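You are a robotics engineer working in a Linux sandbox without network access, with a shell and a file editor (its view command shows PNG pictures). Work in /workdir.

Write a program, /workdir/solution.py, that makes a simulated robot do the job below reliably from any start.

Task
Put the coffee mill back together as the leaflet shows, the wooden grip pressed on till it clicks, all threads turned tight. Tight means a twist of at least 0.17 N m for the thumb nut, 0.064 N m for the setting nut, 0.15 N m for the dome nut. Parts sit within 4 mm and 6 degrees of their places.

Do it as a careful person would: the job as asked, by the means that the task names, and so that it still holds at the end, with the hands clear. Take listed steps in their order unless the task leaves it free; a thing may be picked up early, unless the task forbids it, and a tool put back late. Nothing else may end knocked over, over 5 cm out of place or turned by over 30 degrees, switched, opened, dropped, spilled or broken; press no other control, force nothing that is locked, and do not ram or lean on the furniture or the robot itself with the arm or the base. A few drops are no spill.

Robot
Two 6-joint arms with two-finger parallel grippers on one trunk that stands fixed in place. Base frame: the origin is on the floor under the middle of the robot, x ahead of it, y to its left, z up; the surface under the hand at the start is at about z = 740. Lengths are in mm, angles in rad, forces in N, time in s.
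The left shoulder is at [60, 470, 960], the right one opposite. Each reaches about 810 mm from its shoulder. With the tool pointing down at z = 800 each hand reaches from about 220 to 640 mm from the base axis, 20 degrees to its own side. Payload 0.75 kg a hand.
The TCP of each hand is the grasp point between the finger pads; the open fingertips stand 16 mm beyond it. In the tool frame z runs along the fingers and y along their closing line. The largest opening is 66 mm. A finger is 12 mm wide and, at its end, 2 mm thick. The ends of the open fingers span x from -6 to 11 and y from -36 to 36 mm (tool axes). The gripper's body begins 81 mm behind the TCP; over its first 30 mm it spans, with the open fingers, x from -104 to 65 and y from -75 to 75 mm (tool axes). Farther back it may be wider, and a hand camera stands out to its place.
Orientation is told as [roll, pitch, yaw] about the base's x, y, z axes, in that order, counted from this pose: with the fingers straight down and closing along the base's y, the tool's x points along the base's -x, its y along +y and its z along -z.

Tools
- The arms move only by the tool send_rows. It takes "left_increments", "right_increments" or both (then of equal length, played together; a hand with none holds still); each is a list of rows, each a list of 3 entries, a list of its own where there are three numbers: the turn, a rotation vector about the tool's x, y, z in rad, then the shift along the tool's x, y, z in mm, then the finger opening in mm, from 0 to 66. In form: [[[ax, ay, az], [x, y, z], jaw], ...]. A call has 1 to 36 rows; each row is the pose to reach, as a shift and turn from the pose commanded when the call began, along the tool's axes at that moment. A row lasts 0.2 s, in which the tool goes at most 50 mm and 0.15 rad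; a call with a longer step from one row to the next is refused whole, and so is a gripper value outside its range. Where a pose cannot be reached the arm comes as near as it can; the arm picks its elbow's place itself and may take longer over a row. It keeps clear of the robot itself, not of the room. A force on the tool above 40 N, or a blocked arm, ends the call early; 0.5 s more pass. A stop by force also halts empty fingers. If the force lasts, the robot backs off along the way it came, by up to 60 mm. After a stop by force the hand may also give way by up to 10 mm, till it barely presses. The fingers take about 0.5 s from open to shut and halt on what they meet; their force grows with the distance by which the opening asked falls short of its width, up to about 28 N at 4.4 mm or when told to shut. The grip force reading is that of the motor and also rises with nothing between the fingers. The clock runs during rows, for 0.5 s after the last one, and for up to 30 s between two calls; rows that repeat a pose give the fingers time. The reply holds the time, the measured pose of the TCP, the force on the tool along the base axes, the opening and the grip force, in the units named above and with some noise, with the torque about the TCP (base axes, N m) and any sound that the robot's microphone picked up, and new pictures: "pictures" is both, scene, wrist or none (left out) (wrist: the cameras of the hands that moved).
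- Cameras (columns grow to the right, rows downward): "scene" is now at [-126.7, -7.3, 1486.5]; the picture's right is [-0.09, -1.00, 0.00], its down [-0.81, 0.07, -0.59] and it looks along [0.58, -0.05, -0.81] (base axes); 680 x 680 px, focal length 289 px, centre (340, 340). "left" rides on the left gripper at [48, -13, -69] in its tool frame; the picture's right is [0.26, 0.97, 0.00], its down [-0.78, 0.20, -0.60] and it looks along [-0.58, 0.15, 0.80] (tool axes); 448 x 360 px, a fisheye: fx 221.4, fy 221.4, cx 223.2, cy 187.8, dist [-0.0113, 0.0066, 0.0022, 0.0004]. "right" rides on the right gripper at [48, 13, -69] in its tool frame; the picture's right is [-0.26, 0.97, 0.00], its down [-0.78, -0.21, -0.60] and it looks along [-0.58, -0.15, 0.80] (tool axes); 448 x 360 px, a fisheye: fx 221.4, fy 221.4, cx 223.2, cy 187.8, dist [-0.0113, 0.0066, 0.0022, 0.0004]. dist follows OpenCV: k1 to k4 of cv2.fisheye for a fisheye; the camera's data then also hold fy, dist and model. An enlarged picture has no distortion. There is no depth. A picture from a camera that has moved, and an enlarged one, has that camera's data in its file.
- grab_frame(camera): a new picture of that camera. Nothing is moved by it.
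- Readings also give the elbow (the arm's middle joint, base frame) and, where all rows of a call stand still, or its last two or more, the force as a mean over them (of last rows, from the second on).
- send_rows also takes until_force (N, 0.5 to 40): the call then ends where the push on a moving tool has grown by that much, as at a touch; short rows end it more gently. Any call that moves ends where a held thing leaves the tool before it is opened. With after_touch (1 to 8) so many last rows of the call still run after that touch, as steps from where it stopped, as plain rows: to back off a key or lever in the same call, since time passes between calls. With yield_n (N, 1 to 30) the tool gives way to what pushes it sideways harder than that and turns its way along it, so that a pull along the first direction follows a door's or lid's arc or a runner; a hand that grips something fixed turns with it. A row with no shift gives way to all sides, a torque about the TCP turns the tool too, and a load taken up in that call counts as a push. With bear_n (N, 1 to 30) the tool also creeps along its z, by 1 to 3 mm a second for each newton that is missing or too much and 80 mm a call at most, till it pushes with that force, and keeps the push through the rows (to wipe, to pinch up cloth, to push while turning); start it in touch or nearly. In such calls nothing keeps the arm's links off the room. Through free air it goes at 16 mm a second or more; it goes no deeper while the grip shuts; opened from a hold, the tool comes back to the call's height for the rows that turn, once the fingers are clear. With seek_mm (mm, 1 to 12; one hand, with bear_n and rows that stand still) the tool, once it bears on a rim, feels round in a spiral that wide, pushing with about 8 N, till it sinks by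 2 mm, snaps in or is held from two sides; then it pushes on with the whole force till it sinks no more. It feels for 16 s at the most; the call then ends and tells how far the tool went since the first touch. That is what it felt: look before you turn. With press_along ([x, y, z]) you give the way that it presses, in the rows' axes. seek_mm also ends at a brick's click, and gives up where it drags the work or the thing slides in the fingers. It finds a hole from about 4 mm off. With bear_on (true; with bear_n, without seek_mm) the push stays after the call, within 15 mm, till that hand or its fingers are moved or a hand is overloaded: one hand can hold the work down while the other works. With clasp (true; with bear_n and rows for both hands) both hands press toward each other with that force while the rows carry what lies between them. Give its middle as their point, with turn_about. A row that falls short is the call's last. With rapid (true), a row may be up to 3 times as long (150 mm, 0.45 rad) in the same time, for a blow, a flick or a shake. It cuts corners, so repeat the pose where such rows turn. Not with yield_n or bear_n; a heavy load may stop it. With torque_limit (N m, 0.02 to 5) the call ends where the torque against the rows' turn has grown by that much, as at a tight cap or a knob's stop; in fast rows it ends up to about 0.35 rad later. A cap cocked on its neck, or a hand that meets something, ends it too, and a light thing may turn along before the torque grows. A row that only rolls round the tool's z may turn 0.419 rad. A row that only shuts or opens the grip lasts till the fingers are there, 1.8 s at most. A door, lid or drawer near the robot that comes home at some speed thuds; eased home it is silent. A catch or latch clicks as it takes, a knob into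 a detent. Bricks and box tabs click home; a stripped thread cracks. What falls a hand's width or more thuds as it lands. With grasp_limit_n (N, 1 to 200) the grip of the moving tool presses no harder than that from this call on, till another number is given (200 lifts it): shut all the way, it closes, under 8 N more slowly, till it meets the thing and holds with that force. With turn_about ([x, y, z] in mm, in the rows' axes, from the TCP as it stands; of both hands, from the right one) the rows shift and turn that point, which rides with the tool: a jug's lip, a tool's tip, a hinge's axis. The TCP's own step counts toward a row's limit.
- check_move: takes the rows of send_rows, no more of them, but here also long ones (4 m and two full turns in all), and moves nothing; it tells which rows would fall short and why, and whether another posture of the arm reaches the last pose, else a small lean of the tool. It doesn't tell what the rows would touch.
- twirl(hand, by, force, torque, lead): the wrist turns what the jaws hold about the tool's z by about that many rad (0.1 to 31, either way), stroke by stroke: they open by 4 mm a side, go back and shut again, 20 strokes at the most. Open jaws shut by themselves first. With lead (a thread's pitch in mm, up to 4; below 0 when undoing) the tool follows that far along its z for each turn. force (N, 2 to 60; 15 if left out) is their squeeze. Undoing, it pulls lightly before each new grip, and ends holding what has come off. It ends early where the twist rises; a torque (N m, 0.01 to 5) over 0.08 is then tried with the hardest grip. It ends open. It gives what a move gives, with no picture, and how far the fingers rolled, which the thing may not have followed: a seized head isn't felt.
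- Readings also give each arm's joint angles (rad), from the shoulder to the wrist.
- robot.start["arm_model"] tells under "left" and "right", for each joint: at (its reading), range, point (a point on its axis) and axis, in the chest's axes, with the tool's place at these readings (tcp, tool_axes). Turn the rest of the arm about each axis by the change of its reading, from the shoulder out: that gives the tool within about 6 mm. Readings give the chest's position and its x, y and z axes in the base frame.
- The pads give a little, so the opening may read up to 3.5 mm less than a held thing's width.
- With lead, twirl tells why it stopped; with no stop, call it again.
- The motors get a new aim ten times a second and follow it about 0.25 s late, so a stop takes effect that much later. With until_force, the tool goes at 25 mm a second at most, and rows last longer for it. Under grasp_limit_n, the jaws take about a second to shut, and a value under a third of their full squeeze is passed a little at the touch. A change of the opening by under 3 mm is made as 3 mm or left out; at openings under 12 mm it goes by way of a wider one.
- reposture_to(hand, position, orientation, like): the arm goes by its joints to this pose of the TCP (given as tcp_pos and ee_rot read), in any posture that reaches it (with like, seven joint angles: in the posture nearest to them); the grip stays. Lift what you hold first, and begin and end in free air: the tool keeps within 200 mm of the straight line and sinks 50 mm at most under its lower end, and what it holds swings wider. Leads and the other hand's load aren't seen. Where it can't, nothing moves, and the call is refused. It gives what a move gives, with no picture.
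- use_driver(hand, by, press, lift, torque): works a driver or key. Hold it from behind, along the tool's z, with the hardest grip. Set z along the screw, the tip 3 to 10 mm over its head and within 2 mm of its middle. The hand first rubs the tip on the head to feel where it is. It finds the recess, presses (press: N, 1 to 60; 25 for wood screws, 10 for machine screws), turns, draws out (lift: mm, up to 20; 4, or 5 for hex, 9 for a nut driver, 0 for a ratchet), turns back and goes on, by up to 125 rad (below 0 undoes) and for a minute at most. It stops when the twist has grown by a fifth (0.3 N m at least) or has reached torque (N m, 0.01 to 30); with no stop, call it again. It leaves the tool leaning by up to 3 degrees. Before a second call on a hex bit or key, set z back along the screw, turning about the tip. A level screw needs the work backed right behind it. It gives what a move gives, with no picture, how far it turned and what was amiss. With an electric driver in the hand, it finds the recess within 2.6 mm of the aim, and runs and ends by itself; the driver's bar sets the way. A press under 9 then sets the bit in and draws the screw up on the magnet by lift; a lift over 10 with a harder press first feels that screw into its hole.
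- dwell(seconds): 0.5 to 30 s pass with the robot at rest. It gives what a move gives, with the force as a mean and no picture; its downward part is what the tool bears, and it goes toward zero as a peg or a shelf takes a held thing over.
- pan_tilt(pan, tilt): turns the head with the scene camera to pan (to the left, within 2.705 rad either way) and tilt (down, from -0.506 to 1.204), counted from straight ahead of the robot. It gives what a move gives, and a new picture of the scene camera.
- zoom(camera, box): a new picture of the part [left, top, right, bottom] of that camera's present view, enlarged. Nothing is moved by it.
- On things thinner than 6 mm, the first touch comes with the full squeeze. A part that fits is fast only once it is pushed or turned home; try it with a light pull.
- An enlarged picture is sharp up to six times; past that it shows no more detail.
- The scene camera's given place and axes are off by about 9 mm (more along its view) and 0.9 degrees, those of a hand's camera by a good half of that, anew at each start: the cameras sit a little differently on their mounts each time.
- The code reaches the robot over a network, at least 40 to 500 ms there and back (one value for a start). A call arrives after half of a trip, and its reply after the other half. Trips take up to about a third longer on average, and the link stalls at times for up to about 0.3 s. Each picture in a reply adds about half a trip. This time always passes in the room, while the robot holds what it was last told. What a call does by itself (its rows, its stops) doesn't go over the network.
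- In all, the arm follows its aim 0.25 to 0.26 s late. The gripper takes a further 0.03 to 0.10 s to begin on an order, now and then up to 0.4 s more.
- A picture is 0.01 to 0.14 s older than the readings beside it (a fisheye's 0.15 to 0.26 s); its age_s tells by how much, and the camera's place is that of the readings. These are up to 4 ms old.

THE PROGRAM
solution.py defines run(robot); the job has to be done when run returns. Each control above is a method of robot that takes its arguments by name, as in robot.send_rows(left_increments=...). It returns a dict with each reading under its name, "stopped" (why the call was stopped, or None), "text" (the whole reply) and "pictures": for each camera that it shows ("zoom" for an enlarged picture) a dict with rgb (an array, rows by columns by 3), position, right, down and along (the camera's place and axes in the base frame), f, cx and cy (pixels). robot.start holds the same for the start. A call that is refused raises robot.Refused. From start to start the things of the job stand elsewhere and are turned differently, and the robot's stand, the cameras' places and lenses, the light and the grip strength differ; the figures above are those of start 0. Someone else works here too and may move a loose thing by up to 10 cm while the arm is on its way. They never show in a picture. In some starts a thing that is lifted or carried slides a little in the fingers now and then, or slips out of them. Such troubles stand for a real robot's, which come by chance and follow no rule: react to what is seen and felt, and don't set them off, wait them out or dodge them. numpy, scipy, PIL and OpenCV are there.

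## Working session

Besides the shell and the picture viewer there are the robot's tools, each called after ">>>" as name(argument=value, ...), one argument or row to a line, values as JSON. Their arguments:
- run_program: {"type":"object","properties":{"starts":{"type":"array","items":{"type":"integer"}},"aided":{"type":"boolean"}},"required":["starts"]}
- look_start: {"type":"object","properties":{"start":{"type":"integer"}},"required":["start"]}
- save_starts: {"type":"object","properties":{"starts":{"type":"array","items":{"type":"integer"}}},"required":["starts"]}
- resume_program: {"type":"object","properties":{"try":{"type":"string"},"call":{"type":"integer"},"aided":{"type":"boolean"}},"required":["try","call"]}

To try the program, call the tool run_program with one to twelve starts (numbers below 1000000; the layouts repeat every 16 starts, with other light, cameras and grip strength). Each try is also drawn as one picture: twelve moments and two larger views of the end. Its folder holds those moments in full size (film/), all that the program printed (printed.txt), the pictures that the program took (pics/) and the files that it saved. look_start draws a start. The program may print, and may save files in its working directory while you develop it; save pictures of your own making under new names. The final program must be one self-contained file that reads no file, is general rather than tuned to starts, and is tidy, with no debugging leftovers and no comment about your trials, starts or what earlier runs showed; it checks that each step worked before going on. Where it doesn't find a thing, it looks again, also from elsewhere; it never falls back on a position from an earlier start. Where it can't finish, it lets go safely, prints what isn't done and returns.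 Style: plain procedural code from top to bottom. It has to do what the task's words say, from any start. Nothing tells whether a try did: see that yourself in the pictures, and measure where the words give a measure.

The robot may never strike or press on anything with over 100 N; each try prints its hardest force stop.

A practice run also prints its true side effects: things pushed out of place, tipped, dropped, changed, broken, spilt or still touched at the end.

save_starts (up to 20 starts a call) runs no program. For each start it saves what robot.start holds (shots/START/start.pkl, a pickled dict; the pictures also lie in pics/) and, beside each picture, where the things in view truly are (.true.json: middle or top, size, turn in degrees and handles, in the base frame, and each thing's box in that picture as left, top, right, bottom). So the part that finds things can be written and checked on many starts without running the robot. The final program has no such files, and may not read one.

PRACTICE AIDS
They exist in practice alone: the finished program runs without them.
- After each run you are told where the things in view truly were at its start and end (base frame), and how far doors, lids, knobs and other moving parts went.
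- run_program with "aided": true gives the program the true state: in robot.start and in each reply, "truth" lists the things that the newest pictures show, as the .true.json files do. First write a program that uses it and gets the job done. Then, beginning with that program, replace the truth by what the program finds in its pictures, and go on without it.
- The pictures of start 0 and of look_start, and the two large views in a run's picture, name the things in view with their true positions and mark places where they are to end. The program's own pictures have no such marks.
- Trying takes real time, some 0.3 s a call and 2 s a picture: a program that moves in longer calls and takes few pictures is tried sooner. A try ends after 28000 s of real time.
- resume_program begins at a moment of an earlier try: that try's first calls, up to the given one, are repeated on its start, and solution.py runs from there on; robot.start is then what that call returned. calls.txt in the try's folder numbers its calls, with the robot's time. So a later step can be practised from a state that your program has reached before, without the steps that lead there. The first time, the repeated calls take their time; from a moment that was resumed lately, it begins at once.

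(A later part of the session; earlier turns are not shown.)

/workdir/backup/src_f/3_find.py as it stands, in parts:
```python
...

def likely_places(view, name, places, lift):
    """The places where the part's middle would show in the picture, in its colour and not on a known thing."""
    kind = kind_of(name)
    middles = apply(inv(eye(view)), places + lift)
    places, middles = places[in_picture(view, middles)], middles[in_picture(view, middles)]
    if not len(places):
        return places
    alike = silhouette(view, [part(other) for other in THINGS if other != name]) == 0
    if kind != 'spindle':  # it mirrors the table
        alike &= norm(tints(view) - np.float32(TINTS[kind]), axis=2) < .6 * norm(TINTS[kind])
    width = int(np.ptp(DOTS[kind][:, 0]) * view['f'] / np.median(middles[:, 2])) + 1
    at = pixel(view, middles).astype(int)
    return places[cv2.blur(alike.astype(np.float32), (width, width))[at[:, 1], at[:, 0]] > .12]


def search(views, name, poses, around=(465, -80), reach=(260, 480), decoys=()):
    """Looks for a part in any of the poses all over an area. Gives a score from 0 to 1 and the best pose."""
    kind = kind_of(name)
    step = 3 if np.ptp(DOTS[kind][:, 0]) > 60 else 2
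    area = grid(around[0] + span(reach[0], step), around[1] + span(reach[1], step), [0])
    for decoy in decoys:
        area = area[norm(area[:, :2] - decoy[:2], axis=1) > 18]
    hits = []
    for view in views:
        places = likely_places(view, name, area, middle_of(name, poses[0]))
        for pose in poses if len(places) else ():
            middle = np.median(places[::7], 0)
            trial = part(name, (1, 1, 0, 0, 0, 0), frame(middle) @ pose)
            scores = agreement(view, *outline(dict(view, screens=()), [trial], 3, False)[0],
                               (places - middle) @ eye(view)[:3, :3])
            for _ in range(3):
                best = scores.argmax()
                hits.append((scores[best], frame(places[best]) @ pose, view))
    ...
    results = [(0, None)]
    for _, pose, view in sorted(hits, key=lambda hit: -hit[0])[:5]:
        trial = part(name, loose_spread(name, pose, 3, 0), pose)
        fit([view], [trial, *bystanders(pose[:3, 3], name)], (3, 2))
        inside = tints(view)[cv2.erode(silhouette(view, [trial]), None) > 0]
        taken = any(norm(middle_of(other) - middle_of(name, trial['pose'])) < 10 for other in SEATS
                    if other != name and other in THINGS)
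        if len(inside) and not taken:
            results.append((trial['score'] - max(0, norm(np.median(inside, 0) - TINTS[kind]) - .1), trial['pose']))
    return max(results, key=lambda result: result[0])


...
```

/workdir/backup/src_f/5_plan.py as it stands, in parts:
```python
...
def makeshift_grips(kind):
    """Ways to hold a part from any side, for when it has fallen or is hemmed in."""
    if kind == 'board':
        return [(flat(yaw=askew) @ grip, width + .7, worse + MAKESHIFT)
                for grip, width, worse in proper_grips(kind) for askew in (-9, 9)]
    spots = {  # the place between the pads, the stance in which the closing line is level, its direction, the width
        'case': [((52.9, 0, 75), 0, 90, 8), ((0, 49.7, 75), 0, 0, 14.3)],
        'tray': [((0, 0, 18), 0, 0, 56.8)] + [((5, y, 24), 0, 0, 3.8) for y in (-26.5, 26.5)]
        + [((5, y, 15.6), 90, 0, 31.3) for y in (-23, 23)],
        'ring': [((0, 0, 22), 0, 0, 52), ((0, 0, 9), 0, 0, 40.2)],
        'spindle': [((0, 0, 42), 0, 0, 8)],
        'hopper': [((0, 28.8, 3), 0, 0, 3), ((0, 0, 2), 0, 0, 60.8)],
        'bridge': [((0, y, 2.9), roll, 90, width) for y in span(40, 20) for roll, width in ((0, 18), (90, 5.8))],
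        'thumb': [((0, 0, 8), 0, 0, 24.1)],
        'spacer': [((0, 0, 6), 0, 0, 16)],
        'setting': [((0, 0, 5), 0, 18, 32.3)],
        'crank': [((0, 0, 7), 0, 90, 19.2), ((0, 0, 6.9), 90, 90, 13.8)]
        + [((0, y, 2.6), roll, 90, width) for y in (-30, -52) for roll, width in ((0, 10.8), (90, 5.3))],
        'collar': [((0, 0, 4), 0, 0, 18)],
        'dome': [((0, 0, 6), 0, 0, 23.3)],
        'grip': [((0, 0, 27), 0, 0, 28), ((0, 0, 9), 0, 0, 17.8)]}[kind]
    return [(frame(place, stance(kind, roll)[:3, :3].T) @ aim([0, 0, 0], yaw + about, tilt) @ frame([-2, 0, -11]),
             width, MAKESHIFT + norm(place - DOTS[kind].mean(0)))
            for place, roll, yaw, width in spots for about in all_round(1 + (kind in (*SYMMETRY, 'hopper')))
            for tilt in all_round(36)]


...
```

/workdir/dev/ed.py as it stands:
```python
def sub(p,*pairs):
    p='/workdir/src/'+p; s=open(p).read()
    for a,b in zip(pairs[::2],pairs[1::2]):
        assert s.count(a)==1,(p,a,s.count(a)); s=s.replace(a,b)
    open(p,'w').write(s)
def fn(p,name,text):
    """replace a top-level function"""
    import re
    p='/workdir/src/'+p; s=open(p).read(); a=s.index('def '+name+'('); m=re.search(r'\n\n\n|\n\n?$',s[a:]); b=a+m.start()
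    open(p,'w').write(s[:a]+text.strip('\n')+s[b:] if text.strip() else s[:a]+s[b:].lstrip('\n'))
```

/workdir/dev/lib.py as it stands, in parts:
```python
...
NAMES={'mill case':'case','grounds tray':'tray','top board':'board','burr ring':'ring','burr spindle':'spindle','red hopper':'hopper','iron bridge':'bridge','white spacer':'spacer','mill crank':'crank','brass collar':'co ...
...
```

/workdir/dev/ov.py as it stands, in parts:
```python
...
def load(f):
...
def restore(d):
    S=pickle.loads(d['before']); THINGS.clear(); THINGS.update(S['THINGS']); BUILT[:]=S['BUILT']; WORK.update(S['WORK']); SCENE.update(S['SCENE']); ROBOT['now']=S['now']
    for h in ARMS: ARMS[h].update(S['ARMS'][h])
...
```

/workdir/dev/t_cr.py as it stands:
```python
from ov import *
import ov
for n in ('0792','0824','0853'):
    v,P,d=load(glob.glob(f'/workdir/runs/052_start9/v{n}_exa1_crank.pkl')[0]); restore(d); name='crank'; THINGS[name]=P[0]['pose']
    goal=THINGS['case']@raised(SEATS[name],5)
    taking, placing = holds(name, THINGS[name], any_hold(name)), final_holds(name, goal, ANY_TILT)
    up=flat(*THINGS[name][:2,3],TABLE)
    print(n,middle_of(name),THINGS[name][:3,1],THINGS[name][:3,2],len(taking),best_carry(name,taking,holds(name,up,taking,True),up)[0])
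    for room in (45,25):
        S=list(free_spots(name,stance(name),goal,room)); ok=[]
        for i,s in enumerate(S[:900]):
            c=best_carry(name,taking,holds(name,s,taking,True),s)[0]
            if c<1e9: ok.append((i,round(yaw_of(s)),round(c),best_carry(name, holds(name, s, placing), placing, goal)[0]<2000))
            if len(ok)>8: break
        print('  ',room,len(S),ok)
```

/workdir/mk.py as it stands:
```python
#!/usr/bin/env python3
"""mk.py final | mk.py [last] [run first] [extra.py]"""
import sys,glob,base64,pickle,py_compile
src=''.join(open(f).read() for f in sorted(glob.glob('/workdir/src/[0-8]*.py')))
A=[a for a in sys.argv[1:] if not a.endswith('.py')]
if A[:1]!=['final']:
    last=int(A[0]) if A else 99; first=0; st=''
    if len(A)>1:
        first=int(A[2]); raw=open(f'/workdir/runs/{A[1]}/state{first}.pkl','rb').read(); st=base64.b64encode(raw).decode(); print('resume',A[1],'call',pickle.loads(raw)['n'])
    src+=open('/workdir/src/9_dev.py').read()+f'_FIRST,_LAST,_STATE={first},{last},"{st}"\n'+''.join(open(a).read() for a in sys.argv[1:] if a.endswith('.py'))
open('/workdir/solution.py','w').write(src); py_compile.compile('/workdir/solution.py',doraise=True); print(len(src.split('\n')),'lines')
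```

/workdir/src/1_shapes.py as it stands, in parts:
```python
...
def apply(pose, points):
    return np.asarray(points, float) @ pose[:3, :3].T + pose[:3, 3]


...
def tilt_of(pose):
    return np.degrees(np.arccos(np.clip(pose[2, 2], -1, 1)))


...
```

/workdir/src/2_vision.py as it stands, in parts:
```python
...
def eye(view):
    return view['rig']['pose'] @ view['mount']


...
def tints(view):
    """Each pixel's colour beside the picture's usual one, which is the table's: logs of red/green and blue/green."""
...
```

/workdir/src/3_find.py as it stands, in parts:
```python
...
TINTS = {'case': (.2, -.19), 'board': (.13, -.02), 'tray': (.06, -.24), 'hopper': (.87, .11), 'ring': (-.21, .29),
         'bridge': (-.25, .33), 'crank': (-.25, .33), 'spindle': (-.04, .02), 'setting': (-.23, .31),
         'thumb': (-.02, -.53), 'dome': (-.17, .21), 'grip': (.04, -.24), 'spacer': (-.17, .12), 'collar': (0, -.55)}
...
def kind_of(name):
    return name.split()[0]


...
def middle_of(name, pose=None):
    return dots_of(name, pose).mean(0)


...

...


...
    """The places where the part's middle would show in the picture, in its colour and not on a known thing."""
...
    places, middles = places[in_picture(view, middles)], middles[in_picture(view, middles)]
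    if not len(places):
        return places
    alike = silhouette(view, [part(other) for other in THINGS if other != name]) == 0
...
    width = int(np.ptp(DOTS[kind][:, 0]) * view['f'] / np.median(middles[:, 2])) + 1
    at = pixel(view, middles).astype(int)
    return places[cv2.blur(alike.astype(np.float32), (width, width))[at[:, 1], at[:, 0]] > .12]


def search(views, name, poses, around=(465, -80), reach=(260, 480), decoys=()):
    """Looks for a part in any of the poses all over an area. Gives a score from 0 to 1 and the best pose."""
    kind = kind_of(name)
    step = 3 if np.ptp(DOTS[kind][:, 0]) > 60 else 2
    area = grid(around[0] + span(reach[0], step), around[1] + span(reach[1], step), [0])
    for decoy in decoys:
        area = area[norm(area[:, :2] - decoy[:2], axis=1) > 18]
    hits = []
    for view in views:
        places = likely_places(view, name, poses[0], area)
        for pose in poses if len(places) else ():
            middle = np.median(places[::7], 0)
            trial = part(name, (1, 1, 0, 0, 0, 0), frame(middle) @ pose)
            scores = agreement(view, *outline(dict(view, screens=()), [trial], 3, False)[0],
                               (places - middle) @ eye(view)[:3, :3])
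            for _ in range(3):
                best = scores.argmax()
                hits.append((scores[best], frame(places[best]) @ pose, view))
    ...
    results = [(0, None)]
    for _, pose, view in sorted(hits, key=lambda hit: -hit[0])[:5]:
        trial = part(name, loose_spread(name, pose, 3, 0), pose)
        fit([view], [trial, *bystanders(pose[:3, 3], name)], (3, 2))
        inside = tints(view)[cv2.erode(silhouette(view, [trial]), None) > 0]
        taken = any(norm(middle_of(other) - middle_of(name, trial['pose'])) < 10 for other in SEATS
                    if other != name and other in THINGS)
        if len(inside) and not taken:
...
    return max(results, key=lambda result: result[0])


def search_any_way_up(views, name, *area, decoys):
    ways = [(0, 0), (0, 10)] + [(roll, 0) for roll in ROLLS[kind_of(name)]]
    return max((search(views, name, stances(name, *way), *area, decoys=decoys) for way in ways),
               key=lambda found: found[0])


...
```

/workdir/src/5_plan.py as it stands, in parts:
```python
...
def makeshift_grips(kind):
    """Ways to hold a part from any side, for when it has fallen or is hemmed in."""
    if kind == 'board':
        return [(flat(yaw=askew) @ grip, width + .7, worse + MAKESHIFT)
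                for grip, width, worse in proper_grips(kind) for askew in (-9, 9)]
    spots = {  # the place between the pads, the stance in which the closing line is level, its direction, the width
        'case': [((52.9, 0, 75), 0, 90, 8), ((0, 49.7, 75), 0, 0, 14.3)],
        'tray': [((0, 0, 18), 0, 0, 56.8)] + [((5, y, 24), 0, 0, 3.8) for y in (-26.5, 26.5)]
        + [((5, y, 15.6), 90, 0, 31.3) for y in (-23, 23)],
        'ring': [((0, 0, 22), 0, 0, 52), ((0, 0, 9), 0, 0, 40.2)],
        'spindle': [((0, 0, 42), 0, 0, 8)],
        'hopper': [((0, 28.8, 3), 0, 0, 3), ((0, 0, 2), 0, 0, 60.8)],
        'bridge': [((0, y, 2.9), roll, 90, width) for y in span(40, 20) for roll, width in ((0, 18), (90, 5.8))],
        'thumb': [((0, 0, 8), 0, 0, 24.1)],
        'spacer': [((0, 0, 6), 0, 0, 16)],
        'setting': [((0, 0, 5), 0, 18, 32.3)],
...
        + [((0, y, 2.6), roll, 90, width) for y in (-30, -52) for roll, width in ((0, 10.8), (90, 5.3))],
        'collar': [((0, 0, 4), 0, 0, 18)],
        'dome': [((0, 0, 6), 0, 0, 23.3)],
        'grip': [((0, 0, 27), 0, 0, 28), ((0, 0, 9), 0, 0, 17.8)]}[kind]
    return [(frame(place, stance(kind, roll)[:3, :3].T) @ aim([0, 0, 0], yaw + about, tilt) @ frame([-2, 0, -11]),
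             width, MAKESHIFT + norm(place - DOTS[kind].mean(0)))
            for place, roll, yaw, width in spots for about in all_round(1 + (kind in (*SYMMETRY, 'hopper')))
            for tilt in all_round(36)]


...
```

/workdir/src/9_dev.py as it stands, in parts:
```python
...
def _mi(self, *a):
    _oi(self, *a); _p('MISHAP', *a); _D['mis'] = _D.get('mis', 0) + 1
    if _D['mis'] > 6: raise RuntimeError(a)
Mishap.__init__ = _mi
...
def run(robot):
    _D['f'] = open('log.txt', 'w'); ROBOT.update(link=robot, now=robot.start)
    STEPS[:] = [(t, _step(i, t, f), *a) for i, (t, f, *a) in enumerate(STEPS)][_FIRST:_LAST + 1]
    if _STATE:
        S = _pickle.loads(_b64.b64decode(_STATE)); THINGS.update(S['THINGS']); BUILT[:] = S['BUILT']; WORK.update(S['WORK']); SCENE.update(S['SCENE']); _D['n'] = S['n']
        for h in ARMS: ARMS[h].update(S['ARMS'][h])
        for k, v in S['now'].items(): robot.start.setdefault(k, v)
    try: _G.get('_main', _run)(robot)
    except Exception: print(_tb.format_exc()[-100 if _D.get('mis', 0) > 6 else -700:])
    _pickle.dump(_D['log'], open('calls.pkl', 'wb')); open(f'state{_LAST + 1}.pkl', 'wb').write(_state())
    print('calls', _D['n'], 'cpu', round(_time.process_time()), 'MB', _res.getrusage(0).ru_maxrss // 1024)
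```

```bash
cd /workdir && python3 - <<'E'
exec(open('/workdir/dev/ed.py').read())
sub('5_plan.py',"'crank': [((0, 0, 7), 0, 90, 19.2), ((0, 0, 6.9), 90, 90, 13.8)]","'crank': [((0, 0, 7), 0, 90, 19.2), ((0, 0, 6.9), 90, 90, 13.8), ((0, -80.2, 17), 0, 0, 6.4)]")
sub('3_find.py','''def likely_places(view, name, places, lift):
    """The places where the part's middle would show in the picture, in its colour and not on a known thing."""
    kind = kind_of(name)
    middles = apply(inv(eye(view)), places + lift)
''','''def tint_of(name, pose):
    """The spindle mirrors the table only while it stands."""
    return np.float32(TINTS['dome' if name == 'spindle' and tilt_of(pose) > 45 else kind_of(name)])


def likely_places(view, name, pose, places):
    """The places where the part's middle would show in the picture, in its colour and not on a known thing."""
    kind, tint = kind_of(name), tint_of(name, pose)
    middles = apply(inv(eye(view)), places + middle_of(name, pose))
''','''    if kind != 'spindle':  # it mirrors the table
        alike &= norm(tints(view) - np.float32(TINTS[kind]), axis=2) < .6 * norm(TINTS[kind])
''','''    if norm(tint) > .1:
        alike &= norm(tints(view) - tint, axis=2) < .6 * norm(tint)
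''',"likely_places(view, name, area, middle_of(name, poses[0]))","likely_places(view, name, poses[0], area)",
'''            results.append((trial['score'] - max(0, norm(np.median(inside, 0) - TINTS[kind]) - .1), trial['pose']))''',
'''            off_colour = norm(np.median(inside, 0) - tint_of(name, pose))
            results.append((trial['score'] - max(0, off_colour - .1), trial['pose']))''')
E
cd dev; python3 t_cr.py; cat > t_se.py <<'E'
from ov import *
import re
for a in sys.argv[1:]:
  run,name=a.split(':'); F=sorted(glob.glob(f'/workdir/runs/{run}/v*_sea?_{name}.pkl')); n=os.path.basename(F[0])[:5]; F=[f for f in F if n in f]
  L=[load(f) for f in F]; d=L[-1][2]; restore(d); V=[l[0] for l in L]
  T=[t for t in d['truth'] if NAMES.get(t['name'])==name]
  for area in ((middle_of(name),(150,150)),()):
    s,p=search_any_way_up(V,name,*area,decoys=[]); print(run,round(s,2),apply(p,[0,0,56]),round(tilt_of(p)),T and (T[0]['centre'],T[0]['tilt']))
E
python3 t_se.py 052_start15:spindle 051_start7:spindle 052_start2:spindle
```

```text
0792 [ 358.12 -285.61  748.25] [ 0.93 -0.37  0.02] [-0.37 -0.93  0.05] 50 inf
   45 121 [(11, 120, 306, np.True_), (33, 0, 337, False)]
   25 629 [(7, 150, 312, np.True_), (14, 120, 306, np.True_), (23, 120, 306, np.True_), (29, 90, 310, np.True_), (33, 150, 363, np.True_), (46, 90, 309, np.True_), (51, 90, 309, np.True_), (57, 0, 335, np.True_), (60, -30, 337, np.True_)]
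0824 [ 337.37 -274.75  748.47] [-0.88 -0.48  0.02] [-0.48  0.87  0.05] 28 inf
   45 121 [(0, 180, 316, np.True_), (2, 120, 294, np.True_), (3, -90, 307, np.True_), (4, -60, 335, np.True_), (5, 90, 314, np.True_), (6, -90, 312, np.True_), (7, 150, 345, np.True_), (8, 180, 314, np.True_), (11, -150, 302, np.True_)]
   25 629 [(0, 180, 316, np.True_), (2, 180, 316, np.True_), (4, 120, 294, np.True_), (5, -90, 307, np.True_), (6, -60, 335, np.True_), (7, -150, 308, np.True_), (8, 150, 300, np.True_), (9, -30, 387, np.True_), (11, 0, 340, np.True_)]
0853 [ 337.14 -275.53  748.45] [-0.89 -0.46  0.01] [-0.46  0.89 -0.  ] 28 inf
   45 121 [(0, 180, 329, np.True_), (2, -90, 321, np.True_), (3, -60, 349, np.True_), (4, 120, 299, np.True_), (5, 90, 328, np.True_), (7, -90, 326, np.True_), (8, 180, 328, np.True_), (9, 150, 359, np.True_), (11, -150, 316, np.True_)]
   25 629 [(1, 180, 330, np.True_), (2, 180, 329, np.True_), (4, -90, 321, np.True_), (5, -60, 349, np.True_), (6, 120, 299, np.True_), (7, -150, 321, np.True_), (10, 0, 354, np.True_), (11, -30, 401, np.True_), (12, 150, 304, np.True_)]
052_start15 0.77 [ 496.3  -237.56  750.35] 95 ([495.0, -242.0, 749.0], 96)
052_start15 0.54 [394.77  -4.34 806.  ] 0 ([495.0, -242.0, 749.0], 96)
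051_start7 0.71 [ 565.78 -134.65  750.6 ] 95 ([563.0, -135.0, 749.0], 96)
051_start7 0.67 [ 566.28 -133.99  750.35] 95 ([563.0, -135.0, 749.0], 96)
052_start2 0.72 [ 527.68 -268.27  750.57] 95 ([532.0, -265.0, 749.0], 96)
052_start2 0.69 [ 527.56 -268.24  750.71] 95 ([532.0, -265.0, 749.0], 96)
```

```bash
cd /workdir && sed -i "s/_D\['mis'\] > 6/_D['mis'] > 9/; s/_D.get('mis', 0) > 6/_D.get('mis', 0) > 9/" src/9_dev.py && ./mk.py && mkdir -p backup/src_g && cp src/*.py backup/src_g/
```

```text
2197 lines
```

>>> run_program(
  starts=[22,30,34,37,39,41,42,43,44,45,47,48],
  aided=true,
)

```text
start 22: the program ran to its end; ended at 2872 s after 1846 calls; force stops 0; side effects: none; picture: runs/053_start22/film.png
truly, at the start (base frame, mm): mill case middle [658.0, -57.0, 812.0], turned -92.0 degrees; grounds tray middle [462.0, 29.0, 757.0], turned -84.0 degrees; top board middle [692.0, 156.0, 754.0], turned -88.0 degrees; burr ring middle [538.0, -196.0, 752.0], turned -70.0 degrees; burr spindle middle [521.0, -269.0, 797.0], turned -58.0 degrees; red hopper middle [641.0, -196.0, 756.0], turned -77.0 degrees; iron bridge middle [427.0, -162.0, 753.0], turned -56.0 degrees; white spacer middle [459.0, 127.0, 746.0], turned -79.0 degrees; mill crank middle [382.0, -192.0, 761.0], turned -56.0 degrees; brass collar middle [564.0, -404.0, 744.0], turned -124.0 degrees; thumb nut middle [396.0, 98.0, 746.0], turned -122.0 degrees; thumb nut middle [550.0, 247.0, 746.0], turned -84.0 degrees; setting nut middle [591.0, 182.0, 745.0], turned -74.0 degrees; dome nut middle [518.0, -325.0, 749.0], turned -59.0 degrees; wooden grip middle [653.0, -345.0, 759.0], turned -81.0 degrees; bridge rest middle [405.0, -177.0, 745.0], turned -56.0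 degrees
truly, at the end (base frame, mm): mill case middle [269.0, 44.0, 812.0], turned 32.0 degrees; grounds tray middle [276.0, 33.0, 767.0], turned 32.0 degrees; top board middle [271.0, 44.0, 829.0], turned -148.0 degrees; burr ring middle [270.0, 45.0, 825.0], turned -37.0 degrees; burr spindle middle [270.0, 46.0, 867.0], turned -47.0 degrees; red hopper middle [271.0, 43.0, 849.0], turned 63.0 degrees; iron bridge middle [270.0, 45.0, 868.0], turned -148.0 degrees; white spacer middle [270.0, 45.0, 877.0], turned -137.0 degrees; mill crank middle [289.0, 11.0, 904.0], turned -61.0 degrees; brass collar middle [270.0, 46.0, 911.0], turned -158.0 degrees; thumb nut middle [312.0, 71.0, 877.0], turned -151.0 degrees; thumb nut middle [227.0, 17.0, 877.0], turned -128.0 degrees; setting nut middle [270.0, 46.0, 889.0], turned -159.0 degrees; dome nut middle [270.0, 46.0, 925.0], turned 159.0 degrees; wooden grip middle [308.0, -24.0, 919.0], turned -35.0 degrees; blue xylophone bar middle [445.0, 440.0, 745.0], turned -92.0 degrees
Setback: stopped in row 4 (left hand): the held thing left the tool; the commanded pose is now the measured one.
Setback: stopped in row 6 (right hand): the held thing left the tool; the commanded pose is now the measured one.
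The mill is together.
calls 1846 cpu 98 MB 286

start 30: the program ran to its end; ended at 2627 s after 1559 calls; force stops 0; side effects: none; picture: runs/053_start30/film.png
truly, at the start (base frame, mm): mill case middle [651.0, -39.0, 812.0], turned -86.0 degrees; grounds tray middle [498.0, 39.0, 757.0], turned -84.0 degrees; top board middle [696.0, 151.0, 754.0], turned -122.0 degrees; burr ring middle [572.0, -187.0, 752.0], turned -92.0 degrees; burr spindle middle [527.0, -268.0, 797.0], turned -115.0 degrees; red hopper middle [665.0, -230.0, 756.0], turned -104.0 degrees; iron bridge middle [500.0, -144.0, 753.0], turned -93.0 degrees; white spacer middle [388.0, 99.0, 746.0], turned -64.0 degrees; mill crank middle [446.0, -141.0, 761.0], turned -93.0 degrees; brass collar middle [465.0, -352.0, 744.0], turned -92.0 degrees; thumb nut middle [537.0, 115.0, 746.0], turned -123.0 degrees; thumb nut middle [461.0, 175.0, 746.0], turned -103.0 degrees; setting nut middle [531.0, 251.0, 745.0], turned -112.0 degrees; dome nut middle [578.0, -332.0, 749.0], turned -126.0 degrees; wooden grip middle [704.0, -348.0, 759.0], turned -76.0 degrees; bridge rest middle [473.0, -143.0, 745.0], turned -93.0 degrees
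truly, at the end (base frame, mm): mill case middle [281.0, 1.0, 812.0], turned 0.0 degrees; grounds tray middle [280.0, -12.0, 767.0], turned 0.0 degrees; top board middle [280.0, 1.0, 829.0], turned 179.0 degrees; burr ring middle [280.0, 2.0, 825.0], turned -93.0 degrees; burr spindle middle [281.0, 1.0, 867.0], turned 55.0 degrees; red hopper middle [279.0, 1.0, 849.0], turned -63.0 degrees; iron bridge middle [280.0, 1.0, 868.0], turned 180.0 degrees; white spacer middle [281.0, 2.0, 877.0], turned 97.0 degrees; mill crank middle [303.0, -32.0, 904.0], turned -56.0 degrees; brass collar middle [281.0, 1.0, 911.0], turned -111.0 degrees; thumb nut middle [231.0, 1.0, 877.0], turned 159.0 degrees; thumb nut middle [331.0, 1.0, 877.0], turned -145.0 degrees; setting nut middle [281.0, 1.0, 889.0], turned -4.0 degrees; dome nut middle [281.0, 1.0, 925.0], turned -162.0 degrees; wooden grip middle [326.0, -65.0, 919.0], turned -28.0 degrees; blue xylophone bar middle [445.0, 440.0, 745.0], turned -92.0 degrees
Setback: stopped in row 9 (right hand): the held thing left the tool; the commanded pose is now the measured one.
The mill is together.
calls 1559 cpu 59 MB 286

start 34: the program ran to its end; ended at 2300 s after 1618 calls; force stops 0; side effects: none; picture: runs/053_start34/film.png
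truly, at the start (base frame, mm): mill case middle [613.0, -55.0, 812.0], turned -96.0 degrees; grounds tray middle [397.0, 10.0, 757.0], turned -90.0 degrees; top board middle [652.0, 161.0, 754.0], turned -74.0 degrees; burr ring middle [575.0, -182.0, 752.0], turned -120.0 degrees; burr spindle middle [554.0, -264.0, 797.0], turned -82.0 degrees; red hopper middle [676.0, -207.0, 756.0], turned -84.0 degrees; iron bridge middle [498.0, -115.0, 753.0], turned -96.0 degrees; white spacer middle [551.0, 168.0, 746.0], turned -92.0 degrees; mill crank middle [444.0, -109.0, 761.0], turned -96.0 degrees; brass collar middle [466.0, -366.0, 744.0], turned -89.0 degrees; thumb nut middle [426.0, 77.0, 746.0], turned -59.0 degrees; thumb nut middle [331.0, 108.0, 746.0], turned -122.0 degrees; setting nut middle [552.0, 273.0, 745.0], turned -106.0 degrees; dome nut middle [445.0, -201.0, 749.0], turned -108.0 degrees; wooden grip middle [578.0, -353.0, 759.0], turned -110.0 degrees; bridge rest middle [471.0, -112.0, 745.0], turned -96.0 degrees
truly, at the end (base frame, mm): mill case middle [246.0, 19.0, 812.0], turned 8.0 degrees; grounds tray middle [249.0, 6.0, 767.0], turned 8.0 degrees; top board middle [247.0, 20.0, 829.0], turned -172.0 degrees; burr ring middle [247.0, 19.0, 825.0], turned -128.0 degrees; burr spindle middle [246.0, 18.0, 867.0], turned -120.0 degrees; red hopper middle [248.0, 19.0, 849.0], turned 34.0 degrees; iron bridge middle [247.0, 18.0, 868.0], turned -172.0 degrees; white spacer middle [246.0, 19.0, 877.0], turned -137.0 degrees; mill crank middle [264.0, -16.0, 904.0], turned -62.0 degrees; brass collar middle [246.0, 19.0, 912.0], turned -103.0 degrees; thumb nut middle [197.0, 12.0, 877.0], turned -139.0 degrees; thumb nut middle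 [296.0, 25.0, 878.0], turned -10.0 degrees; setting nut middle [246.0, 18.0, 889.0], turned 139.0 degrees; dome nut middle [246.0, 18.0, 925.0], turned -179.0 degrees; wooden grip middle [283.0, -52.0, 919.0], turned -69.0 degrees; blue xylophone bar middle [445.0, 440.0, 745.0], turned -92.0 degrees
The mill is together.
calls 1618 cpu 52 MB 285

start 37: the program ran to its end; ended at 2918 s after 1638 calls; force stops 0; side effects: none; picture: runs/053_start37/film.png
truly, at the start (base frame, mm): mill case middle [639.0, -63.0, 812.0], turned -84.0 degrees; grounds tray middle [435.0, 67.0, 757.0], turned -114.0 degrees; top board middle [674.0, 113.0, 754.0], turned -96.0 degrees; burr ring middle [577.0, -184.0, 752.0], turned -90.0 degrees; burr spindle middle [479.0, -235.0, 797.0], turned -106.0 degrees; red hopper middle [667.0, -211.0, 756.0], turned -86.0 degrees; iron bridge middle [491.0, -119.0, 753.0], turned -108.0 degrees; white spacer middle [574.0, 78.0, 746.0], turned -97.0 degrees; mill crank middle [439.0, -102.0, 761.0], turned -108.0 degrees; brass collar middle [472.0, -351.0, 744.0], turned -109.0 degrees; thumb nut middle [517.0, 202.0, 746.0], turned -91.0 degrees; thumb nut middle [566.0, 139.0, 746.0], turned -68.0 degrees; setting nut middle [586.0, 274.0, 745.0], turned -104.0 degrees; dome nut middle [548.0, -251.0, 749.0], turned -102.0 degrees; wooden grip middle [589.0, -340.0, 759.0], turned -101.0 degrees; bridge rest middle [465.0, -111.0, 745.0], turned -108.0 degrees
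truly, at the end (base frame, mm): mill case middle [262.0, 6.0, 812.0], turned 0.0 degrees; grounds tray middle [261.0, -7.0, 767.0], turned 1.0 degrees; top board middle [262.0, 5.0, 829.0], turned -180.0 degrees; burr ring middle [262.0, 4.0, 825.0], turned -74.0 degrees; burr spindle middle [262.0, 5.0, 867.0], turned 34.0 degrees; red hopper middle [262.0, 4.0, 849.0], turned -41.0 degrees; iron bridge middle [262.0, 5.0, 868.0], turned 180.0 degrees; white spacer middle [262.0, 4.0, 877.0], turned -146.0 degrees; mill crank middle [282.0, -28.0, 904.0], turned -58.0 degrees; brass collar middle [262.0, 5.0, 911.0], turned -109.0 degrees; thumb nut middle [312.0, 6.0, 877.0], turned -71.0 degrees; thumb nut middle [212.0, 5.0, 877.0], turned -99.0 degrees; setting nut middle [262.0, 5.0, 889.0], turned -26.0 degrees; dome nut middle [262.0, 5.0, 925.0], turned -124.0 degrees; wooden grip middle [304.0, -63.0, 919.0], turned -7.0 degrees; blue xylophone bar middle [445.0, 440.0, 745.0], turned -92.0 degrees
Setback: the grip has tipped in the fingers.
The mill is together.
calls 1638 cpu 64 MB 286

start 39: the program ran to its end; ended at 2307 s after 1610 calls; force stops 0; side effects: none; picture: runs/053_start39/film.png
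truly, at the start (base frame, mm): mill case middle [647.0, -65.0, 812.0], turned -94.0 degrees; grounds tray middle [426.0, -20.0, 757.0], turned -82.0 degrees; top board middle [679.0, 136.0, 754.0], turned -60.0 degrees; burr ring middle [541.0, -180.0, 752.0], turned -93.0 degrees; burr spindle middle [586.0, -254.0, 797.0], turned -100.0 degrees; red hopper middle [672.0, -222.0, 756.0], turned -74.0 degrees; iron bridge middle [459.0, -195.0, 753.0], turned -81.0 degrees; white spacer middle [536.0, 55.0, 746.0], turned -104.0 degrees; mill crank middle [406.0, -202.0, 761.0], turned -81.0 degrees; brass collar middle [546.0, -251.0, 744.0], turned -87.0 degrees; thumb nut middle [565.0, 256.0, 746.0], turned -85.0 degrees; thumb nut middle [328.0, 146.0, 746.0], turned -54.0 degrees; setting nut middle [557.0, 146.0, 745.0], turned -108.0 degrees; dome nut middle [551.0, -338.0, 749.0], turned -80.0 degrees; wooden grip middle [704.0, -336.0, 759.0], turned -85.0 degrees; bridge rest middle [433.0, -199.0, 745.0], turned -81.0 degrees
truly, at the end (base frame, mm): mill case middle [256.0, 10.0, 812.0], turned 0.0 degrees; grounds tray middle [256.0, -3.0, 767.0], turned 0.0 degrees; top board middle [256.0, 11.0, 829.0], turned 180.0 degrees; burr ring middle [257.0, 10.0, 825.0], turned -34.0 degrees; burr spindle middle [256.0, 10.0, 867.0], turned -144.0 degrees; red hopper middle [258.0, 10.0, 849.0], turned -33.0 degrees; iron bridge middle [256.0, 10.0, 868.0], turned 180.0 degrees; white spacer middle [256.0, 9.0, 877.0], turned -126.0 degrees; mill crank middle [273.0, -25.0, 904.0], turned -64.0 degrees; brass collar middle [256.0, 10.0, 912.0], turned -101.0 degrees; thumb nut middle [206.0, 11.0, 877.0], turned -175.0 degrees; thumb nut middle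 [306.0, 10.0, 878.0], turned 28.0 degrees; setting nut middle [256.0, 10.0, 889.0], turned 132.0 degrees; dome nut middle [256.0, 10.0, 925.0], turned -177.0 degrees; wooden grip middle [290.0, -62.0, 919.0], turned -28.0 degrees; blue xylophone bar middle [445.0, 440.0, 745.0], turned -92.0 degrees
The mill is together.
calls 1610 cpu 54 MB 286

start 41: the program ran to its end; ended at 2152 s after 1634 calls; force stops 0; side effects: none; picture: runs/053_start41/film.png
truly, at the start (base frame, mm): mill case middle [648.0, -47.0, 812.0], turned -96.0 degrees; grounds tray middle [482.0, 36.0, 757.0], turned -108.0 degrees; top board middle [643.0, 123.0, 754.0], turned -80.0 degrees; burr ring middle [573.0, -170.0, 752.0], turned -111.0 degrees; burr spindle middle [566.0, -247.0, 797.0], turned -126.0 degrees; red hopper middle [679.0, -197.0, 756.0], turned -91.0 degrees; iron bridge middle [411.0, -118.0, 753.0], turned -78.0 degrees; white spacer middle [441.0, 122.0, 746.0], turned -88.0 degrees; mill crank middle [358.0, -128.0, 761.0], turned -78.0 degrees; brass collar middle [517.0, -272.0, 744.0], turned -97.0 degrees; thumb nut middle [371.0, 39.0, 746.0], turned -59.0 degrees; thumb nut middle [438.0, 173.0, 746.0], turned -93.0 degrees; setting nut middle [540.0, 234.0, 745.0], turned -55.0 degrees; dome nut middle [446.0, -229.0, 749.0], turned -98.0 degrees; wooden grip middle [543.0, -333.0, 759.0], turned -68.0 degrees; bridge rest middle [385.0, -123.0, 745.0], turned -78.0 degrees
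truly, at the end (base frame, mm): mill case middle [272.0, 20.0, 812.0], turned 7.0 degrees; grounds tray middle [273.0, 7.0, 767.0], turned 7.0 degrees; top board middle [272.0, 20.0, 829.0], turned -173.0 degrees; burr ring middle [272.0, 20.0, 825.0], turned -115.0 degrees; burr spindle middle [273.0, 19.0, 867.0], turned 178.0 degrees; red hopper middle [271.0, 19.0, 849.0], turned 22.0 degrees; iron bridge middle [272.0, 19.0, 868.0], turned -173.0 degrees; white spacer middle [272.0, 19.0, 877.0], turned -111.0 degrees; mill crank middle [290.0, -16.0, 904.0], turned -64.0 degrees; brass collar middle [273.0, 20.0, 911.0], turned 153.0 degrees; thumb nut middle [223.0, 14.0, 877.0], turned -142.0 degrees; thumb nut middle [322.0, 26.0, 877.0], turned -70.0 degrees; setting nut middle [273.0, 19.0, 889.0], turned 155.0 degrees; dome nut middle [273.0, 19.0, 925.0], turned -137.0 degrees; wooden grip middle [308.0, -52.0, 919.0], turned -45.0 degrees; blue xylophone bar middle [445.0, 440.0, 745.0], turned -92.0 degrees
The mill is together.
calls 1634 cpu 51 MB 286

start 42: the program ran to its end; ended at 2294 s after 1526 calls; force stops 0; side effects: none; picture: runs/053_start42/film.png
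truly, at the start (base frame, mm): mill case middle [625.0, -56.0, 812.0], turned -96.0 degrees; grounds tray middle [400.0, -29.0, 757.0], turned -77.0 degrees; top board middle [680.0, 160.0, 754.0], turned -70.0 degrees; burr ring middle [573.0, -210.0, 752.0], turned -76.0 degrees; burr spindle middle [502.0, -219.0, 797.0], turned -106.0 degrees; red hopper middle [669.0, -239.0, 756.0], turned -92.0 degrees; iron bridge middle [422.0, -189.0, 753.0], turned -115.0 degrees; white spacer middle [483.0, 168.0, 746.0], turned -109.0 degrees; mill crank middle [374.0, -165.0, 761.0], turned -115.0 degrees; brass collar middle [482.0, -323.0, 744.0], turned -109.0 degrees; thumb nut middle [477.0, 93.0, 746.0], turned -67.0 degrees; thumb nut middle [466.0, 263.0, 746.0], turned -88.0 degrees; setting nut middle [533.0, 255.0, 745.0], turned -84.0 degrees; dome nut middle [605.0, -363.0, 749.0], turned -63.0 degrees; wooden grip middle [658.0, -339.0, 759.0], turned -89.0 degrees; red wound bobbin middle [390.0, -810.0, 746.0], turned -90.0 degrees
truly, at the end (base frame, mm): mill case middle [276.0, -1.0, 812.0], turned 4.0 degrees; grounds tray middle [277.0, -14.0, 767.0], turned 4.0 degrees; top board middle [275.0, -1.0, 829.0], turned -176.0 degrees; burr ring middle [277.0, -1.0, 825.0], turned -176.0 degrees; burr spindle middle [276.0, -1.0, 867.0], turned 158.0 degrees; red hopper middle [275.0, -1.0, 849.0], turned 2.0 degrees; iron bridge middle [276.0, -1.0, 868.0], turned -176.0 degrees; white spacer middle [276.0, -1.0, 877.0], turned -135.0 degrees; mill crank middle [298.0, -33.0, 905.0], turned -57.0 degrees; brass collar middle [276.0, 0.0, 912.0], turned -11.0 degrees; thumb nut middle [326.0, 3.0, 877.0], turned -62.0 degrees; thumb nut middle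 [227.0, -5.0, 877.0], turned -161.0 degrees; setting nut middle [276.0, -1.0, 889.0], turned 98.0 degrees; dome nut middle [276.0, -1.0, 925.0], turned -138.0 degrees; wooden grip middle [320.0, -67.0, 919.0], turned -20.0 degrees; blue xylophone bar middle [445.0, 440.0, 745.0], turned -92.0 degrees
The mill is together.
calls 1526 cpu 47 MB 285

start 43: the program ran to its end; ended at 2306 s after 1731 calls; force stops 0; side effects: none; picture: runs/053_start43/film.png
truly, at the start (base frame, mm): mill case middle [617.0, -64.0, 812.0], turned -90.0 degrees; grounds tray middle [438.0, 64.0, 757.0], turned -65.0 degrees; top board middle [685.0, 107.0, 754.0], turned -120.0 degrees; burr ring middle [579.0, -222.0, 752.0], turned -75.0 degrees; burr spindle middle [517.0, -133.0, 797.0], turned -85.0 degrees; red hopper middle [682.0, -190.0, 756.0], turned -93.0 degrees; iron bridge middle [453.0, -163.0, 753.0], turned -67.0 degrees; white spacer middle [468.0, 162.0, 746.0], turned -106.0 degrees; mill crank middle [403.0, -184.0, 761.0], turned -67.0 degrees; brass collar middle [339.0, -269.0, 744.0], turned -102.0 degrees; thumb nut middle [509.0, 241.0, 746.0], turned -84.0 degrees; thumb nut middle [410.0, 191.0, 746.0], turned -87.0 degrees; setting nut middle [621.0, 253.0, 745.0], turned -110.0 degrees; dome nut middle [458.0, -271.0, 749.0], turned -57.0 degrees; wooden grip middle [636.0, -304.0, 759.0], turned -116.0 degrees; bridge rest middle [428.0, -174.0, 745.0], turned -67.0 degrees
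truly, at the end (base frame, mm): mill case middle [275.0, 48.0, 812.0], turned 18.0 degrees; grounds tray middle [279.0, 35.0, 767.0], turned 18.0 degrees; top board middle [275.0, 49.0, 829.0], turned -162.0 degrees; burr ring middle [275.0, 48.0, 825.0], turned -44.0 degrees; burr spindle middle [275.0, 47.0, 867.0], turned 96.0 degrees; red hopper middle [275.0, 48.0, 849.0], turned -32.0 degrees; iron bridge middle [275.0, 47.0, 868.0], turned -163.0 degrees; white spacer middle [275.0, 47.0, 877.0], turned -102.0 degrees; mill crank middle [298.0, 16.0, 904.0], turned -53.0 degrees; brass collar middle [275.0, 48.0, 911.0], turned -100.0 degrees; thumb nut middle [228.0, 32.0, 877.0], turned -165.0 degrees; thumb nut middle [323.0, 63.0, 877.0], turned -77.0 degrees; setting nut middle [275.0, 47.0, 889.0], turned -20.0 degrees; dome nut middle [275.0, 47.0, 925.0], turned -51.0 degrees; wooden grip middle [323.0, -17.0, 919.0], turned -63.0 degrees; blue xylophone bar middle [445.0, 440.0, 745.0], turned -92.0 degrees
The mill is together.
calls 1731 cpu 56 MB 285

start 44: the program ran to its end; ended at 2602 s after 1581 calls; force stops 0; side effects: none; picture: runs/053_start44/film.png
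truly, at the start (base frame, mm): mill case middle [645.0, -52.0, 812.0], turned -80.0 degrees; grounds tray middle [410.0, 35.0, 757.0], turned -56.0 degrees; top board middle [692.0, 123.0, 754.0], turned -82.0 degrees; burr ring middle [580.0, -210.0, 752.0], turned -63.0 degrees; burr spindle middle [542.0, -276.0, 797.0], turned -98.0 degrees; red hopper middle [678.0, -191.0, 756.0], turned -92.0 degrees; iron bridge middle [490.0, -160.0, 753.0], turned -95.0 degrees; white spacer middle [528.0, 121.0, 746.0], turned -86.0 degrees; mill crank middle [436.0, -154.0, 761.0], turned -95.0 degrees; brass collar middle [516.0, -356.0, 744.0], turned -99.0 degrees; thumb nut middle [561.0, 175.0, 746.0], turned -94.0 degrees; thumb nut middle [380.0, 164.0, 746.0], turned -91.0 degrees; setting nut middle [534.0, 273.0, 745.0], turned -93.0 degrees; dome nut middle [571.0, -349.0, 749.0], turned -95.0 degrees; wooden grip middle [619.0, -285.0, 759.0], turned -108.0 degrees; bridge rest middle [463.0, -157.0, 745.0], turned -95.0 degrees
truly, at the end (base frame, mm): mill case middle [251.0, 21.0, 812.0], turned 4.0 degrees; grounds tray middle [252.0, 8.0, 767.0], turned 4.0 degrees; top board middle [252.0, 21.0, 829.0], turned -176.0 degrees; burr ring middle [252.0, 21.0, 825.0], turned 104.0 degrees; burr spindle middle [253.0, 21.0, 867.0], turned 179.0 degrees; red hopper middle [253.0, 20.0, 849.0], turned -47.0 degrees; iron bridge middle [252.0, 21.0, 868.0], turned -176.0 degrees; white spacer middle [252.0, 21.0, 877.0], turned -58.0 degrees; mill crank middle [272.0, -13.0, 904.0], turned -61.0 degrees; brass collar middle [253.0, 22.0, 911.0], turned -100.0 degrees; thumb nut middle [201.0, 18.0, 877.0], turned 162.0 degrees; thumb nut middle [301.0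, 25.0, 878.0], turned -45.0 degrees; setting nut middle [253.0, 21.0, 889.0], turned 90.0 degrees; dome nut middle [253.0, 21.0, 925.0], turned -127.0 degrees; wooden grip middle [291.0, -48.0, 919.0], turned -62.0 degrees; blue xylophone bar middle [445.0, 440.0, 745.0], turned -92.0 degrees
The mill is together.
calls 1581 cpu 53 MB 286

start 45: the program ran to its end; ended at 2281 s after 1591 calls; force stops 0; side effects: none; picture: runs/053_start45/film.png
truly, at the start (base frame, mm): mill case middle [570.0, -51.0, 812.0], turned -103.0 degrees; grounds tray middle [519.0, 76.0, 757.0], turned -87.0 degrees; top board middle [687.0, 134.0, 754.0], turned -65.0 degrees; burr ring middle [566.0, -176.0, 752.0], turned -87.0 degrees; burr spindle middle [529.0, -248.0, 797.0], turned -77.0 degrees; red hopper middle [667.0, -223.0, 756.0], turned -71.0 degrees; iron bridge middle [420.0, -151.0, 753.0], turned -67.0 degrees; white spacer middle [557.0, 154.0, 746.0], turned -106.0 degrees; mill crank middle [370.0, -172.0, 761.0], turned -67.0 degrees; brass collar middle [543.0, -291.0, 744.0], turned -79.0 degrees; thumb nut middle [561.0, 226.0, 746.0], turned -62.0 degrees; thumb nut middle [379.0, 190.0, 746.0], turned -91.0 degrees; setting nut middle [506.0, 236.0, 745.0], turned -110.0 degrees; dome nut middle [587.0, -330.0, 749.0], turned -102.0 degrees; wooden grip middle [633.0, -323.0, 759.0], turned -83.0 degrees; bridge rest middle [395.0, -162.0, 745.0], turned -67.0 degrees
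truly, at the end (base frame, mm): mill case middle [274.0, -4.0, 812.0], turned -2.0 degrees; grounds tray middle [273.0, -17.0, 767.0], turned -2.0 degrees; top board middle [273.0, -5.0, 829.0], turned 178.0 degrees; burr ring middle [273.0, -5.0, 825.0], turned -90.0 degrees; burr spindle middle [275.0, -6.0, 867.0], turned -37.0 degrees; red hopper middle [273.0, -7.0, 849.0], turned -29.0 degrees; iron bridge middle [274.0, -5.0, 868.0], turned 177.0 degrees; white spacer middle [275.0, -6.0, 877.0], turned -154.0 degrees; mill crank middle [291.0, -41.0, 904.0], turned -66.0 degrees; brass collar middle [275.0, -5.0, 911.0], turned -129.0 degrees; thumb nut middle [324.0, -6.0, 877.0], turned -103.0 degrees; thumb nut middle [224.0, -2.0, 877.0], turned -101.0 degrees; setting nut middle [275.0, -6.0, 889.0], turned -140.0 degrees; dome nut middle [275.0, -6.0, 925.0], turned -139.0 degrees; wooden grip middle [307.0, -78.0, 919.0], turned -75.0 degrees; blue xylophone bar middle [445.0, 440.0, 745.0], turned -92.0 degrees
The mill is together.
calls 1591 cpu 53 MB 286

start 47: the program ran to its end; ended at 2781 s after 1660 calls; force stops 0; side effects: none; picture: runs/053_start47/film.png
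truly, at the start (base frame, mm): mill case middle [617.0, -62.0, 812.0], turned -82.0 degrees; grounds tray middle [442.0, 9.0, 757.0], turned -113.0 degrees; top board middle [687.0, 150.0, 754.0], turned -61.0 degrees; burr ring middle [575.0, -175.0, 752.0], turned -90.0 degrees; burr spindle middle [554.0, -241.0, 797.0], turned -116.0 degrees; red hopper middle [670.0, -235.0, 756.0], turned -88.0 degrees; iron bridge middle [453.0, -232.0, 753.0], turned -103.0 degrees; white spacer middle [485.0, 194.0, 746.0], turned -97.0 degrees; mill crank middle [400.0, -219.0, 761.0], turned -103.0 degrees; brass collar middle [347.0, -253.0, 744.0], turned -97.0 degrees; thumb nut middle [364.0, 103.0, 746.0], turned -90.0 degrees; thumb nut middle [399.0, 149.0, 746.0], turned -72.0 degrees; setting nut middle [542.0, 208.0, 745.0], turned -64.0 degrees; dome nut middle [514.0, -297.0, 749.0], turned -80.0 degrees; wooden grip middle [686.0, -319.0, 759.0], turned -93.0 degrees; bridge rest middle [426.0, -226.0, 745.0], turned -103.0 degrees
truly, at the end (base frame, mm): mill case middle [273.0, 2.0, 812.0], turned 2.0 degrees; grounds tray middle [273.0, -11.0, 767.0], turned 2.0 degrees; top board middle [273.0, 2.0, 829.0], turned 3.0 degrees; burr ring middle [273.0, 2.0, 825.0], turned 169.0 degrees; burr spindle middle [273.0, 2.0, 867.0], turned 141.0 degrees; red hopper middle [273.0, 2.0, 849.0], turned 4.0 degrees; iron bridge middle [273.0, 2.0, 868.0], turned -178.0 degrees; white spacer middle [273.0, 3.0, 877.0], turned -156.0 degrees; mill crank middle [294.0, -31.0, 904.0], turned -58.0 degrees; brass collar middle [273.0, 3.0, 911.0], turned -108.0 degrees; thumb nut middle [323.0, 4.0, 877.0], turned 14.0 degrees; thumb nut middle [224.0, 0.0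, 877.0], turned -115.0 degrees; setting nut middle [273.0, 2.0, 889.0], turned 125.0 degrees; dome nut middle [274.0, 2.0, 925.0], turned -165.0 degrees; wooden grip middle [316.0, -65.0, 919.0], turned -49.0 degrees; blue xylophone bar middle [445.0, 440.0, 745.0], turned -92.0 degrees
Setback: the fingers did not close on the grip as they should.
The mill is together.
calls 1660 cpu 72 MB 286

start 48: the program ran to its end; ended at 2449 s after 1560 calls; force stops 0; side effects: none; picture: runs/053_start48/film.png
truly, at the start (base frame, mm): mill case middle [587.0, -48.0, 812.0], turned -91.0 degrees; grounds tray middle [486.0, 79.0, 757.0], turned -75.0 degrees; top board middle [671.0, 154.0, 754.0], turned -108.0 degrees; burr ring middle [544.0, -182.0, 752.0], turned -63.0 degrees; burr spindle middle [472.0, -231.0, 797.0], turned -118.0 degrees; red hopper middle [645.0, -235.0, 756.0], turned -97.0 degrees; iron bridge middle [391.0, -112.0, 753.0], turned -98.0 degrees; white spacer middle [524.0, 191.0, 746.0], turned -58.0 degrees; mill crank middle [338.0, -104.0, 761.0], turned -98.0 degrees; brass collar middle [510.0, -338.0, 744.0], turned -81.0 degrees; thumb nut middle [385.0, 69.0, 746.0], turned -109.0 degrees; thumb nut middle [412.0, 189.0, 746.0], turned -99.0 degrees; setting nut middle [578.0, 271.0, 745.0], turned -91.0 degrees; dome nut middle [566.0, -308.0, 749.0], turned -69.0 degrees; wooden grip middle [619.0, -355.0, 759.0], turned -96.0 degrees; bridge rest middle [364.0, -108.0, 745.0], turned -98.0 degrees
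truly, at the end (base frame, mm): mill case middle [265.0, 58.0, 812.0], turned 9.0 degrees; grounds tray middle [266.0, 45.0, 767.0], turned 9.0 degrees; top board middle [264.0, 58.0, 829.0], turned -171.0 degrees; burr ring middle [265.0, 57.0, 825.0], turned -26.0 degrees; burr spindle middle [265.0, 58.0, 867.0], turned 125.0 degrees; red hopper middle [264.0, 57.0, 849.0], turned 2.0 degrees; iron bridge middle [264.0, 57.0, 868.0], turned -171.0 degrees; white spacer middle [265.0, 57.0, 877.0], turned -59.0 degrees; mill crank middle [281.0, 22.0, 904.0], turned -66.0 degrees; brass collar middle [265.0, 58.0, 911.0], turned -106.0 degrees; thumb nut middle [314.0, 65.0, 877.0], turned -128.0 degrees; thumb nut middle [215.0, 50.0, 877.0], turned -139.0 degrees; setting nut middle [265.0, 58.0, 889.0], turned 110.0 degrees; dome nut middle [265.0, 58.0, 925.0], turned -94.0 degrees; wooden grip middle [298.0, -15.0, 919.0], turned -52.0 degrees; blue xylophone bar middle [445.0, 440.0, 745.0], turned -92.0 degrees
The mill is together.
calls 1560 cpu 56 MB 286
```

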